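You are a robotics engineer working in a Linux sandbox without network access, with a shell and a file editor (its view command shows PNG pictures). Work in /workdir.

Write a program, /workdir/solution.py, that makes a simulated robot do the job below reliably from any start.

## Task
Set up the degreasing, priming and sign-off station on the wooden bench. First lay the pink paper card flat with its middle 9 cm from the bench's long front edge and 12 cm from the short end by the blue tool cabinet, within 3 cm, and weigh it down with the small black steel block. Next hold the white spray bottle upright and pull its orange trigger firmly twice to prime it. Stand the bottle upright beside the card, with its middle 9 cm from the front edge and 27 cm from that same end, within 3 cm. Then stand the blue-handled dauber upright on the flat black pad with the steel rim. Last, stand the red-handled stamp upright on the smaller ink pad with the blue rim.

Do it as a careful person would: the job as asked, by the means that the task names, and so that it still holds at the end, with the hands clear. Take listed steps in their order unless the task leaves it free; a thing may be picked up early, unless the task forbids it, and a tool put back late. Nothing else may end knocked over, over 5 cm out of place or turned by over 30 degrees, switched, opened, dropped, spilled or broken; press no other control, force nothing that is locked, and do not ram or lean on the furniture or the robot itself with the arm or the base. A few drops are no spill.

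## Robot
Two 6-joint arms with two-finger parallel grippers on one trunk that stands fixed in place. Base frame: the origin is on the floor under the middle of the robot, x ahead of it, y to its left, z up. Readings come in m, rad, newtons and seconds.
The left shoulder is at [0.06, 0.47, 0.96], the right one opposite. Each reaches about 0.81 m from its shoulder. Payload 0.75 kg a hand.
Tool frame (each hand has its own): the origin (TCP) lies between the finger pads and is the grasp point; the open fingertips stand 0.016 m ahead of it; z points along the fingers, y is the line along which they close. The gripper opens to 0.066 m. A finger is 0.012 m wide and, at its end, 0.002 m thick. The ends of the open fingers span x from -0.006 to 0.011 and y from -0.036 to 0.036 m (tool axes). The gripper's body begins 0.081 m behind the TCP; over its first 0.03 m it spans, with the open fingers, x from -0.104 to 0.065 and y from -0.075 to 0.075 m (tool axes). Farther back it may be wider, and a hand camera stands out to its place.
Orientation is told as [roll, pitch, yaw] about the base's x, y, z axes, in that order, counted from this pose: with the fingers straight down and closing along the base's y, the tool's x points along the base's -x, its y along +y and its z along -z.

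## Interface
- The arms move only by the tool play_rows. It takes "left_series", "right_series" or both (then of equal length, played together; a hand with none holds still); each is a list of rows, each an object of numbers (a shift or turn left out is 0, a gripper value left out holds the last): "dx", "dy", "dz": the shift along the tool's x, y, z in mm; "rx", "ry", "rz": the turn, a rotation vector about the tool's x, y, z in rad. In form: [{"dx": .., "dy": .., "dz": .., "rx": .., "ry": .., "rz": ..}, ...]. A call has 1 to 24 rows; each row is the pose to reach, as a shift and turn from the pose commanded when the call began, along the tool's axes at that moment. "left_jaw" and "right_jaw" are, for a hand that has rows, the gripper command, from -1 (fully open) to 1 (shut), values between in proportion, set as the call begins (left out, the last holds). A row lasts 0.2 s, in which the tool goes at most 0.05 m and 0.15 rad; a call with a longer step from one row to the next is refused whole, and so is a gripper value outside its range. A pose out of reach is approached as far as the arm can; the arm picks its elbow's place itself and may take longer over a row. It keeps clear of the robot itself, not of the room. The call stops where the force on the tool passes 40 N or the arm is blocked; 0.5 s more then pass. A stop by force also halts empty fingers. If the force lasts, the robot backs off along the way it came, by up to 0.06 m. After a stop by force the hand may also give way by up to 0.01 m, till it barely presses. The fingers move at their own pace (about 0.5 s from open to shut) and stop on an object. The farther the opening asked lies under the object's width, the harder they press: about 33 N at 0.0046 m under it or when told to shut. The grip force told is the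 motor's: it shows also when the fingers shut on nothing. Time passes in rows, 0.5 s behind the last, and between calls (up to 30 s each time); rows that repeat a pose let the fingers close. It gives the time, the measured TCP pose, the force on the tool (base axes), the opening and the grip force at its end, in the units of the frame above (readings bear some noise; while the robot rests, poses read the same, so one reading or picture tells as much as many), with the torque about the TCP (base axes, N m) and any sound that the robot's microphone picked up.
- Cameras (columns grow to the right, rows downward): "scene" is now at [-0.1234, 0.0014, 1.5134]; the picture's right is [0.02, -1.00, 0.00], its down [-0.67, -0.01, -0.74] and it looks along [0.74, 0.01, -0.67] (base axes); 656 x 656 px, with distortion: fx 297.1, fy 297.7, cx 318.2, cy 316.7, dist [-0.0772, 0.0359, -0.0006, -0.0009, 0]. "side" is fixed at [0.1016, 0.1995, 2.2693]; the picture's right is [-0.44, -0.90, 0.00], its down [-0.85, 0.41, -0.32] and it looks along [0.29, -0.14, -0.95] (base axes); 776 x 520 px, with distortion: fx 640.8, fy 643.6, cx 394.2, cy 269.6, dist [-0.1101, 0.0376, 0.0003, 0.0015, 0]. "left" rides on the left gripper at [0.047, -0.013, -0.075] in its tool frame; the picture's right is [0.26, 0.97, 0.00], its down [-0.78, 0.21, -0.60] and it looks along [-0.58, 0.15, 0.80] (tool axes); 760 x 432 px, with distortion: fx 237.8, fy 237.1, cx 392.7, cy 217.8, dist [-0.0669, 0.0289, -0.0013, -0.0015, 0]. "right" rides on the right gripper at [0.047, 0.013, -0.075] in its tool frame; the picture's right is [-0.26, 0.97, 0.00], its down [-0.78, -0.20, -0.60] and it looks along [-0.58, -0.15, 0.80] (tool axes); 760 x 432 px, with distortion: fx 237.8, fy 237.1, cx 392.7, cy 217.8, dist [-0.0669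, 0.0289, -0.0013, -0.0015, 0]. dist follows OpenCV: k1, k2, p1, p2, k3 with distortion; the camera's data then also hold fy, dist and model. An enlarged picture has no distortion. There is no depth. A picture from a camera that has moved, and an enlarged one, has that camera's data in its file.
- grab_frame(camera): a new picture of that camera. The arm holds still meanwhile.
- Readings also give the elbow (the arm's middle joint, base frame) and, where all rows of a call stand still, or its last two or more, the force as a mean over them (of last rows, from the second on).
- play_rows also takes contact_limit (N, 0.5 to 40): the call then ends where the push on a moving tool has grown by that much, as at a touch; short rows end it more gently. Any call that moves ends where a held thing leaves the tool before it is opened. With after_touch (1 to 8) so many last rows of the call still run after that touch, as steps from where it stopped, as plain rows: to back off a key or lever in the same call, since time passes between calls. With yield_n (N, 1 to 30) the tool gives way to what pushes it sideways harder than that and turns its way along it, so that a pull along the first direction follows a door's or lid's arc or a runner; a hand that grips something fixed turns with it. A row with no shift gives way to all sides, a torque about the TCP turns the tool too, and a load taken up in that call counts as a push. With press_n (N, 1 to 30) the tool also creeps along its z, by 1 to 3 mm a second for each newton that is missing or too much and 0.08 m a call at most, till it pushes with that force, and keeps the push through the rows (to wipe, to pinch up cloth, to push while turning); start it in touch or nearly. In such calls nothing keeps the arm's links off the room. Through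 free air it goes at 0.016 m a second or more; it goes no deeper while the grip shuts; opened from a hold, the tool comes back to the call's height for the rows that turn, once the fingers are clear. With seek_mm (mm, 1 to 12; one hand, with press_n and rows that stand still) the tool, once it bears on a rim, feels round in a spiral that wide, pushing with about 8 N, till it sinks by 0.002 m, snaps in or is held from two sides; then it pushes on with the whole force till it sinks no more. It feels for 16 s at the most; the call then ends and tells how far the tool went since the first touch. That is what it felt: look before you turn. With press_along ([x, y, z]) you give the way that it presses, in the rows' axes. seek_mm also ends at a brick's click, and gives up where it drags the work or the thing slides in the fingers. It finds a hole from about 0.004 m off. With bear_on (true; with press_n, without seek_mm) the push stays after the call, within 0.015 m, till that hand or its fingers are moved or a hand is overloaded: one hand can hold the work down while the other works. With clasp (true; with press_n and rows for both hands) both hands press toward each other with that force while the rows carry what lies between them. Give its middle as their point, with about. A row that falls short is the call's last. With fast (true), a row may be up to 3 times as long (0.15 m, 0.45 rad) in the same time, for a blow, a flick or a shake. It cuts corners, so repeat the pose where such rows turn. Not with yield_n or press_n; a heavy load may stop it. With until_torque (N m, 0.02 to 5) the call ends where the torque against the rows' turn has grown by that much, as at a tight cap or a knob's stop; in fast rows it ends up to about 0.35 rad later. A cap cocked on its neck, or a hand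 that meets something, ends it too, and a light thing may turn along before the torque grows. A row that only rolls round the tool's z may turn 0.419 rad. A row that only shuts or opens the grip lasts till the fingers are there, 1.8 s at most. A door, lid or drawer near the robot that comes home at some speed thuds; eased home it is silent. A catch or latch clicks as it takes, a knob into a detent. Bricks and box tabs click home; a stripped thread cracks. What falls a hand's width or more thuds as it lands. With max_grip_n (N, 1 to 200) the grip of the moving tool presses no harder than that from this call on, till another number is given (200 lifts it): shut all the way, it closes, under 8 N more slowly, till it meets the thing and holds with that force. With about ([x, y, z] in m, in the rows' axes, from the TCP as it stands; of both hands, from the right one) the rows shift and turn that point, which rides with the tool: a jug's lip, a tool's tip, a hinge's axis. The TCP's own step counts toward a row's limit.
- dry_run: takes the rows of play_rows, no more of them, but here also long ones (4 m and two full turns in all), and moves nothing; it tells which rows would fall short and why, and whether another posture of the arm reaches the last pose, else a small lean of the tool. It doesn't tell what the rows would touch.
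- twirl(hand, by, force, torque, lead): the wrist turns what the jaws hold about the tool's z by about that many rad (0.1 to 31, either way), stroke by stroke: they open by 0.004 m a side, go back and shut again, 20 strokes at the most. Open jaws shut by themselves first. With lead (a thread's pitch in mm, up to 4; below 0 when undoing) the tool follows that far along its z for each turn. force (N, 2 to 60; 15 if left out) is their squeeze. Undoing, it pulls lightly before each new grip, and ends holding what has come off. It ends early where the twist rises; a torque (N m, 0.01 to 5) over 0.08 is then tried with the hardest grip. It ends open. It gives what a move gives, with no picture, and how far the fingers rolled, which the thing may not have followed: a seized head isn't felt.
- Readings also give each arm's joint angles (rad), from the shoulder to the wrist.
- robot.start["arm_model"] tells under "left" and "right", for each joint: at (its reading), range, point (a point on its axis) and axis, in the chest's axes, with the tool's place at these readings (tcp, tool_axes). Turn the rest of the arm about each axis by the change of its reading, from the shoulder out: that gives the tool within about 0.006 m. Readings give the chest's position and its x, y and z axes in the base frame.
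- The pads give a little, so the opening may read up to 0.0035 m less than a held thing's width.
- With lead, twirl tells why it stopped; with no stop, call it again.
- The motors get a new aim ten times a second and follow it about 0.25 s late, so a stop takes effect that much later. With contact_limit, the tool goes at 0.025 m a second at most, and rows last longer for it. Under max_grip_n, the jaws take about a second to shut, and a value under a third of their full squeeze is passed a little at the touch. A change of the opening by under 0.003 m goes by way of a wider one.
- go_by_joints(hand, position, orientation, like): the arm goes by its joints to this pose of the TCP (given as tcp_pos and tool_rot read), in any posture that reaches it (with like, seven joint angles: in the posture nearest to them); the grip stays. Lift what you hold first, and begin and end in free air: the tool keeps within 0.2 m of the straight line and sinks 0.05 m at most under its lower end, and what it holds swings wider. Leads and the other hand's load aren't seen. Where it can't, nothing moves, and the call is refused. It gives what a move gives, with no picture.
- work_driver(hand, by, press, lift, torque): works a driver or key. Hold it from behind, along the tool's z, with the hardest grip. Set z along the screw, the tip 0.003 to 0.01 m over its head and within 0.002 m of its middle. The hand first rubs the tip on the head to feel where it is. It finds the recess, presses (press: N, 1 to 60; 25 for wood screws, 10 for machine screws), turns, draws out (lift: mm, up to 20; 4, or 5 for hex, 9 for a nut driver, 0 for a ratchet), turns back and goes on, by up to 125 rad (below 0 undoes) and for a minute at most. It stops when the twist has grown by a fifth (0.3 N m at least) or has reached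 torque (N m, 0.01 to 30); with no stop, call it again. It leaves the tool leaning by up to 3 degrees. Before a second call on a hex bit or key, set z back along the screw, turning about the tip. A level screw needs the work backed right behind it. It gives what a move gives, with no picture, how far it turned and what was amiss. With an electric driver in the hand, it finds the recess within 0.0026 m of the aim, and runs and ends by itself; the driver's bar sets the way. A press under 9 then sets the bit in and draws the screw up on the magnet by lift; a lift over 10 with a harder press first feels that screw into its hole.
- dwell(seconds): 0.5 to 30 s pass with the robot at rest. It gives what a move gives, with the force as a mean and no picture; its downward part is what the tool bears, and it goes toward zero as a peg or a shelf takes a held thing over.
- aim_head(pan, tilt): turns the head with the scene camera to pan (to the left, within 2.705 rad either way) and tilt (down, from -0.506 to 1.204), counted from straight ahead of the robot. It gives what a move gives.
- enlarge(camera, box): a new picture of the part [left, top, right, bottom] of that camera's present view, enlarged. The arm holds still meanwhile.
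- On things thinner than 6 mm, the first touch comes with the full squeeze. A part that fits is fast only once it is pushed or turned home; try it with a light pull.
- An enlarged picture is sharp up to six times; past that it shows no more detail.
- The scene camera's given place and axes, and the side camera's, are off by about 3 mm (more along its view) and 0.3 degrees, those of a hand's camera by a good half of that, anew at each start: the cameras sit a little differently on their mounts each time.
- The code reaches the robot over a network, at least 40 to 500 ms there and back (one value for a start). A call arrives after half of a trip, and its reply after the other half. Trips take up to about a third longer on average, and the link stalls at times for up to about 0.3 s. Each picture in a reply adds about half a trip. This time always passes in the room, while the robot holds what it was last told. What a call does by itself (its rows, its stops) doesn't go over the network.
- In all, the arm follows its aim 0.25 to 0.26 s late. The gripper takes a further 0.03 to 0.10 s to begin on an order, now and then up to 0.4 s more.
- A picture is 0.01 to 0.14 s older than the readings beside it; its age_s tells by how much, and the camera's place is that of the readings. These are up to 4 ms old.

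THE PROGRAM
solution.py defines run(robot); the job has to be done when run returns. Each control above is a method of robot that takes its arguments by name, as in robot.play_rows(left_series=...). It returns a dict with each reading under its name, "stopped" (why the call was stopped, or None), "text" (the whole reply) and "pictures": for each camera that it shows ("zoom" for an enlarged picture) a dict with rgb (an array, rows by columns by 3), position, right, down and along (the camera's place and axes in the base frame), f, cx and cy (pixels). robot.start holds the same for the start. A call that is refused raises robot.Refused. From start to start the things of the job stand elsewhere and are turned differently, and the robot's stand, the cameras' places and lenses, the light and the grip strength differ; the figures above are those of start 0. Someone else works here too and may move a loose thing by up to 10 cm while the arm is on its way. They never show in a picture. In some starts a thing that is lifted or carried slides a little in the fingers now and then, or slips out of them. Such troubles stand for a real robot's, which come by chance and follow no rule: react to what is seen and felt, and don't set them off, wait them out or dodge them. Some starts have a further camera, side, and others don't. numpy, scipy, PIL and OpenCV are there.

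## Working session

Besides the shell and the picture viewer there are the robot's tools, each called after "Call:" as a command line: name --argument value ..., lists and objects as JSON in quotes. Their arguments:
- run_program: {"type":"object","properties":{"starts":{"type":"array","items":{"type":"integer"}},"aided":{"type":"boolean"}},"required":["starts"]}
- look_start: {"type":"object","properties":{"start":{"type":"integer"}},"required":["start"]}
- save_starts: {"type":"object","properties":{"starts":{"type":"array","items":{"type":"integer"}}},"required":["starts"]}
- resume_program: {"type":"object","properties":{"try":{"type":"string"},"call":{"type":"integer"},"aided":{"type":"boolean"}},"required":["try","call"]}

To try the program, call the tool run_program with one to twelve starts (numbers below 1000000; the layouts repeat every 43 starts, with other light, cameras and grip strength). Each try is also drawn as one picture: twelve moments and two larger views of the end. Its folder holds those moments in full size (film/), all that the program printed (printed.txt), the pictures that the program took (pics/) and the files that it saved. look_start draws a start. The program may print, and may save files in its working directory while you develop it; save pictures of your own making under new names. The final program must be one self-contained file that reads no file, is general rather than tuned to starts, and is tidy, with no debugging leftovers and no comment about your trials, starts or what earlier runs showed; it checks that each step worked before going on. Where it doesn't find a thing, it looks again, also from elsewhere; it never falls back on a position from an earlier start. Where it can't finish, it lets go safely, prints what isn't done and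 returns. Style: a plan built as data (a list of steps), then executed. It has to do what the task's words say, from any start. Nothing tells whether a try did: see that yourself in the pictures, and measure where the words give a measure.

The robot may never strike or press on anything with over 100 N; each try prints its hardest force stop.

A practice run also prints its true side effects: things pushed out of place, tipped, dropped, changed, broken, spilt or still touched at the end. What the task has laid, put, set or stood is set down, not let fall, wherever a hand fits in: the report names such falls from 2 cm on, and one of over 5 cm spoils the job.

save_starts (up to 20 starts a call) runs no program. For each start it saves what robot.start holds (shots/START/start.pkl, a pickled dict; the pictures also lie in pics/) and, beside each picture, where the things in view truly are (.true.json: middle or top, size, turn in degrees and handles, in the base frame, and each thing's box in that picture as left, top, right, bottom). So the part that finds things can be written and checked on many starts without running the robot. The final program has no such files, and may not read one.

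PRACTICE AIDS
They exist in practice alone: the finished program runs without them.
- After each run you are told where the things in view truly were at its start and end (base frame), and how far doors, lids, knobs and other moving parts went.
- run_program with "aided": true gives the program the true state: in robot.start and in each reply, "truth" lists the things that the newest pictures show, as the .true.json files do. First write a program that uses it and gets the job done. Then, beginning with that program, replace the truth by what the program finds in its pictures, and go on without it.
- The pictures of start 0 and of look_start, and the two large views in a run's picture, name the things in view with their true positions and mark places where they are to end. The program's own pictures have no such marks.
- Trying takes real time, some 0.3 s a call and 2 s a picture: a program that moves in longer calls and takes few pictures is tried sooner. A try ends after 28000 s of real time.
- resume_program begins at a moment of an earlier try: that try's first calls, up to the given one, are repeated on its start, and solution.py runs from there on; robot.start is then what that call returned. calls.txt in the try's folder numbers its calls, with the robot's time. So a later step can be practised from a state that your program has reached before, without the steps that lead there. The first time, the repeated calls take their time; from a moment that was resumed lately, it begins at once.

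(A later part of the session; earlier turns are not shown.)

```bash
cd /workdir && python3 - <<'E'
import cv2, glob, json, numpy as np, os
fs=sorted(glob.glob('runs/069_start278/pics/*.png'))
fs=[f for f in fs if int(os.path.basename(f)[:3])>=164]
ims=[]
for f in fs:
    im=cv2.resize(cv2.imread(f),(380,216))
    cv2.putText(im,os.path.basename(f),(4,16),0,0.55,(0,255,255),2)
    ims.append(im)
    j=json.load(open(f[:-4]+'.json'))
    print(os.path.basename(f), np.round(j.get('position',[0]),3), np.round(j.get('along',[0]),2))
while len(ims)%5: ims.append(np.zeros_like(ims[0]))
cv2.imwrite('/tmp/s278.png',np.vstack([np.hstack(ims[i:i+5]) for i in range(0,len(ims),5)]))
E
sed -n '125,230p' runs/069_start278/calls.txt | paste - - - -
```

```text
164_right.png [ 0.572 -0.33   1.105] [ 0.09  0.24 -0.97]
166_right.png [ 0.609 -0.308  1.07 ] [ 0.12  0.25 -0.96]
168_right.png [ 0.627 -0.291  1.05 ] [ 0.14  0.23 -0.96]
173_right.png [ 0.641 -0.28   1.066] [ 0.13  0.24 -0.96]
175_right.png [ 0.59  -0.254  1.07 ] [ 0.09  0.25 -0.96]
177_right.png [ 0.532 -0.217  1.066] [ 0.03  0.26 -0.96]
179_right.png [ 0.573 -0.161  1.062] [-0.03  0.25 -0.97]
181_right.png [ 0.619 -0.103  1.062] [-0.07  0.25 -0.97]
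185_right.png [ 0.619 -0.102  1.058] [-0.07  0.25 -0.97]
187_right.png [ 0.614 -0.111  1.061] [-0.07  0.25 -0.96]
190_right.png [ 0.586 -0.143  1.074] [-0.07  0.25 -0.97]
192_right.png [ 0.559 -0.167  1.072] [-0.07  0.25 -0.96]
193_zoom.png [-0.125 -0.012  1.512] [ 0.73 -0.1  -0.68]
199_right.png [ 0.553 -0.205  1.057] [-0.08  0.25 -0.96]
202_zoom.png [-0.125 -0.012  1.512] [ 0.73 -0.1  -0.68]
203_zoom.png [-0.125 -0.012  1.512] [ 0.73 -0.1  -0.68]
205_zoom.png [-0.125 -0.012  1.512] [ 0.73 -0.1  -0.68]
206_zoom.png [-0.125 -0.012  1.512] [ 0.73 -0.1  -0.68]
209_right.png [ 0.552 -0.205  1.067] [-0.09  0.24 -0.97]
211_right.png [ 0.548 -0.21   1.068] [-0.06  0.26 -0.96]
213_right.png [ 0.555 -0.185  1.045] [-0.06  0.25 -0.97]
218_right.png [ 0.558 -0.166  1.071] [-0.06  0.25 -0.97]
220_right.png [ 0.615 -0.15   1.072] [-0.05  0.26 -0.97]
222_right.png [ 0.615 -0.095  1.074] [-0.01  0.26 -0.96]
227_right.png [ 0.598 -0.128  1.079] [-0.03  0.28 -0.96]
231_zoom.png [-0.125 -0.012  1.512] [ 0.73 -0.1  -0.68]
232_zoom.png [-0.125 -0.012  1.512] [ 0.73 -0.1  -0.68]
233_zoom.png [-0.125 -0.012  1.512] [ 0.73 -0.1  -0.68]
234_zoom.png [-0.125 -0.012  1.512] [ 0.73 -0.1  -0.68]
125 158.0 s play_rows	126 158.1 s grab_frame	127 159.6 s play_rows	128 159.9 s grab_frame
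129 161.4 s play_rows	130 161.7 s grab_frame	131 163.0 s play_rows	132 164.8 s play_rows
133 166.6 s play_rows	134 168.5 s play_rows	135 168.6 s grab_frame	136 173.9 s play_rows
137 177.5 s play_rows	138 178.5 s play_rows	139 183.1 s play_rows	140 183.2 s grab_frame
141 185.0 s play_rows	142 185.1 s grab_frame	143 186.6 s play_rows	144 186.7 s grab_frame
145 187.9 s play_rows	146 188.9 s play_rows	147 190.1 s play_rows	148 190.2 s grab_frame
149 191.8 s play_rows	150 191.9 s grab_frame	151 193.6 s play_rows	152 193.6 s grab_frame
153 195.4 s play_rows	154 195.4 s grab_frame	155 197.2 s play_rows	156 197.2 s grab_frame
157 198.6 s play_rows	158 199.6 s play_rows	159 201.5 s grab_frame	160 202.9 s play_rows
161 204.4 s grab_frame	162 205.7 s play_rows	163 206.9 s play_rows	164 207.0 s grab_frame
165 208.3 s play_rows	166 208.4 s grab_frame	167 208.8 s enlarge	168 210.1 s play_rows
169 211.9 s play_rows	170 212.8 s play_rows	171 214.7 s play_rows	172 214.9 s grab_frame
173 217.0 s play_rows	174 221.0 s play_rows	175 221.1 s enlarge	176 221.2 s enlarge
177 221.3 s enlarge	178 221.5 s enlarge	179 223.6 s play_rows	180 228.2 s play_rows
181 228.3 s grab_frame	182 229.6 s play_rows	183 229.7 s grab_frame	184 231.2 s play_rows
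185 231.3 s grab_frame	186 232.6 s play_rows	187 233.6 s play_rows	188 235.0 s play_rows
189 235.1 s grab_frame	190 236.8 s play_rows	191 236.9 s grab_frame	192 238.4 s play_rows
193 238.5 s grab_frame	194 239.8 s play_rows	195 241.6 s play_rows	196 242.5 s play_rows
197 244.4 s play_rows	198 244.5 s grab_frame	199 246.7 s play_rows	200 251.5 s play_rows
201 251.6 s enlarge	202 251.8 s enlarge	203 251.9 s enlarge	204 252.0 s enlarge
```

View /tmp/s278.png

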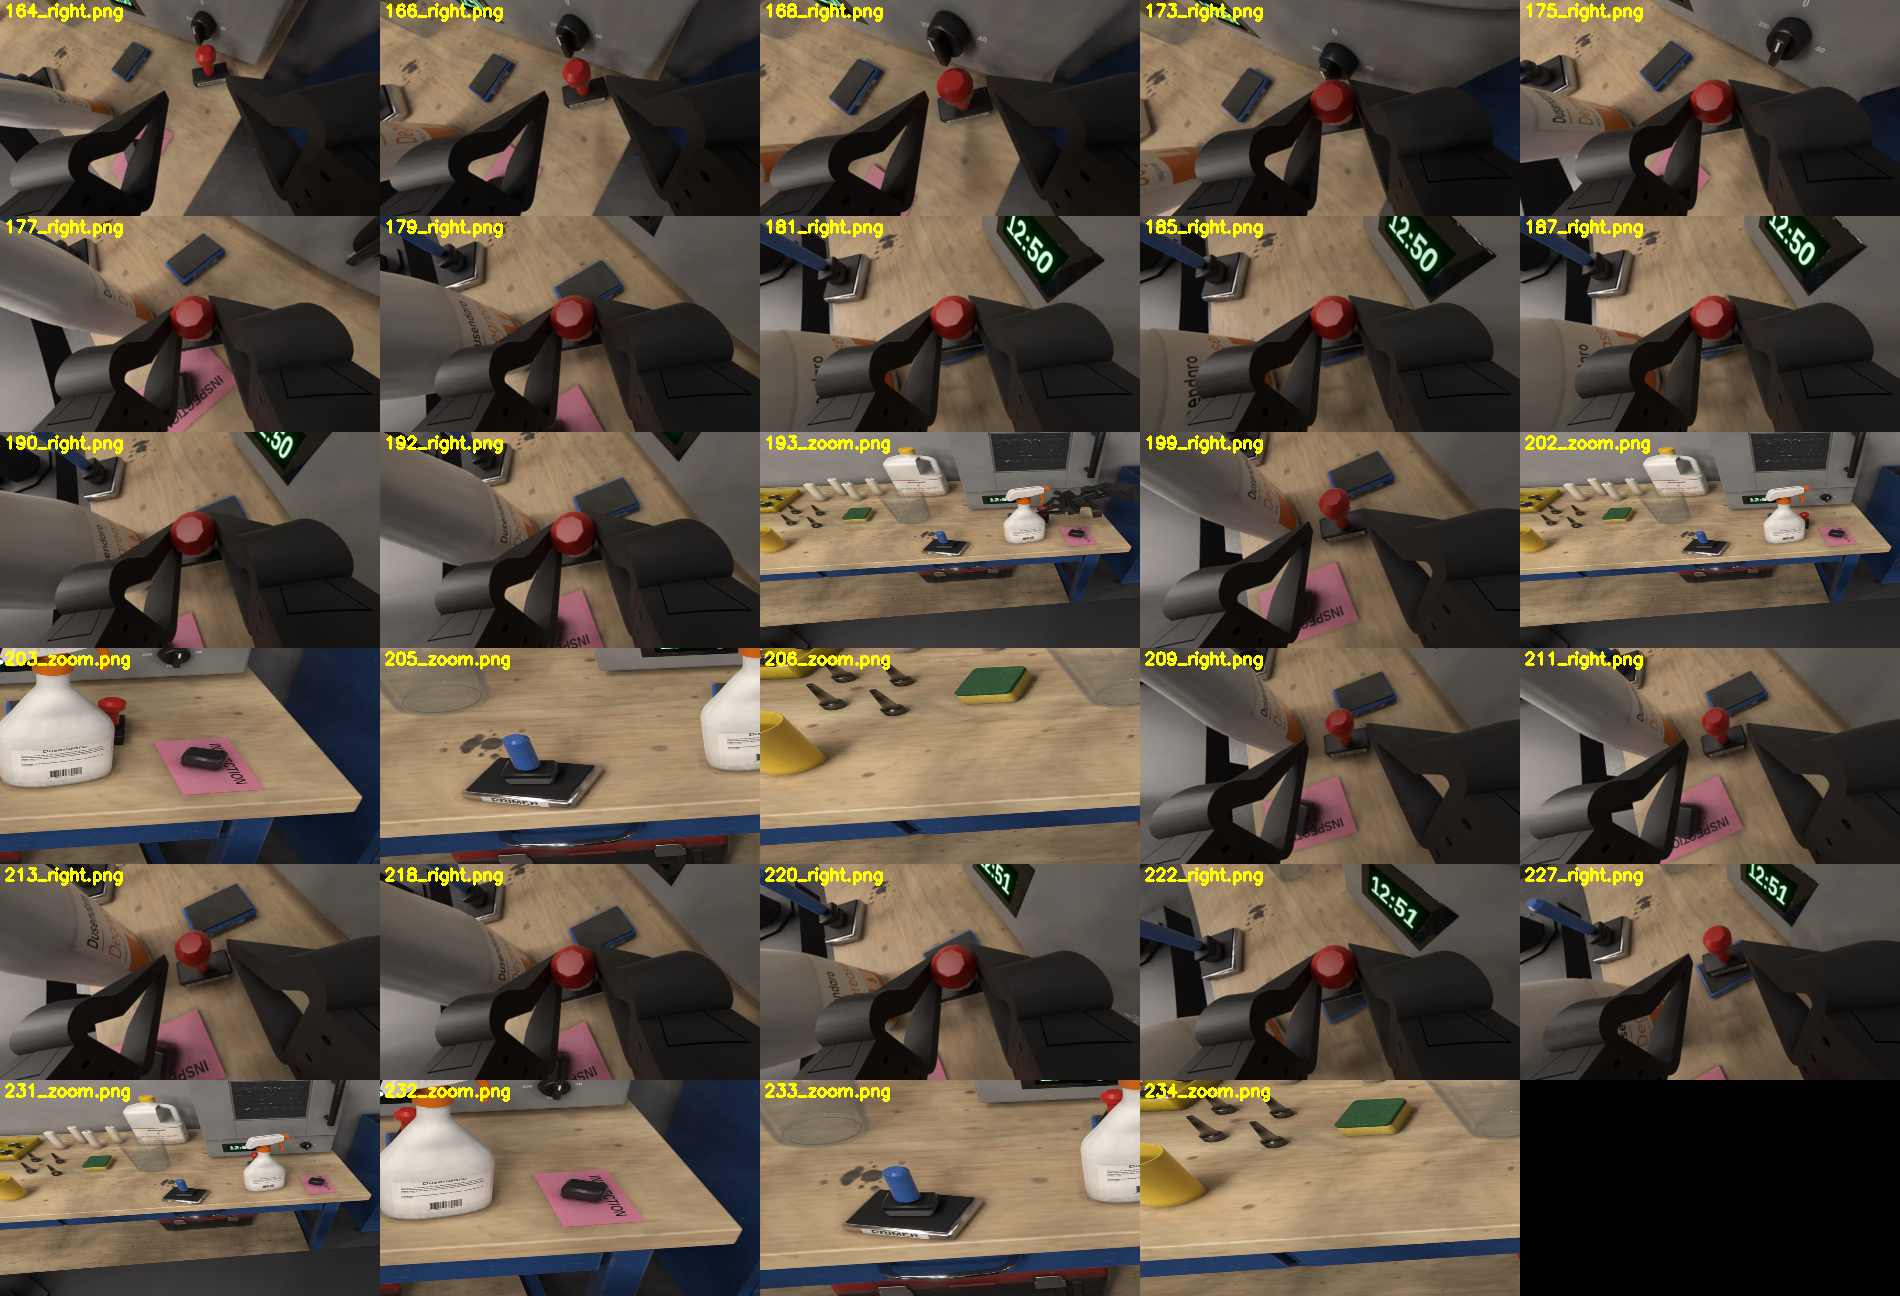

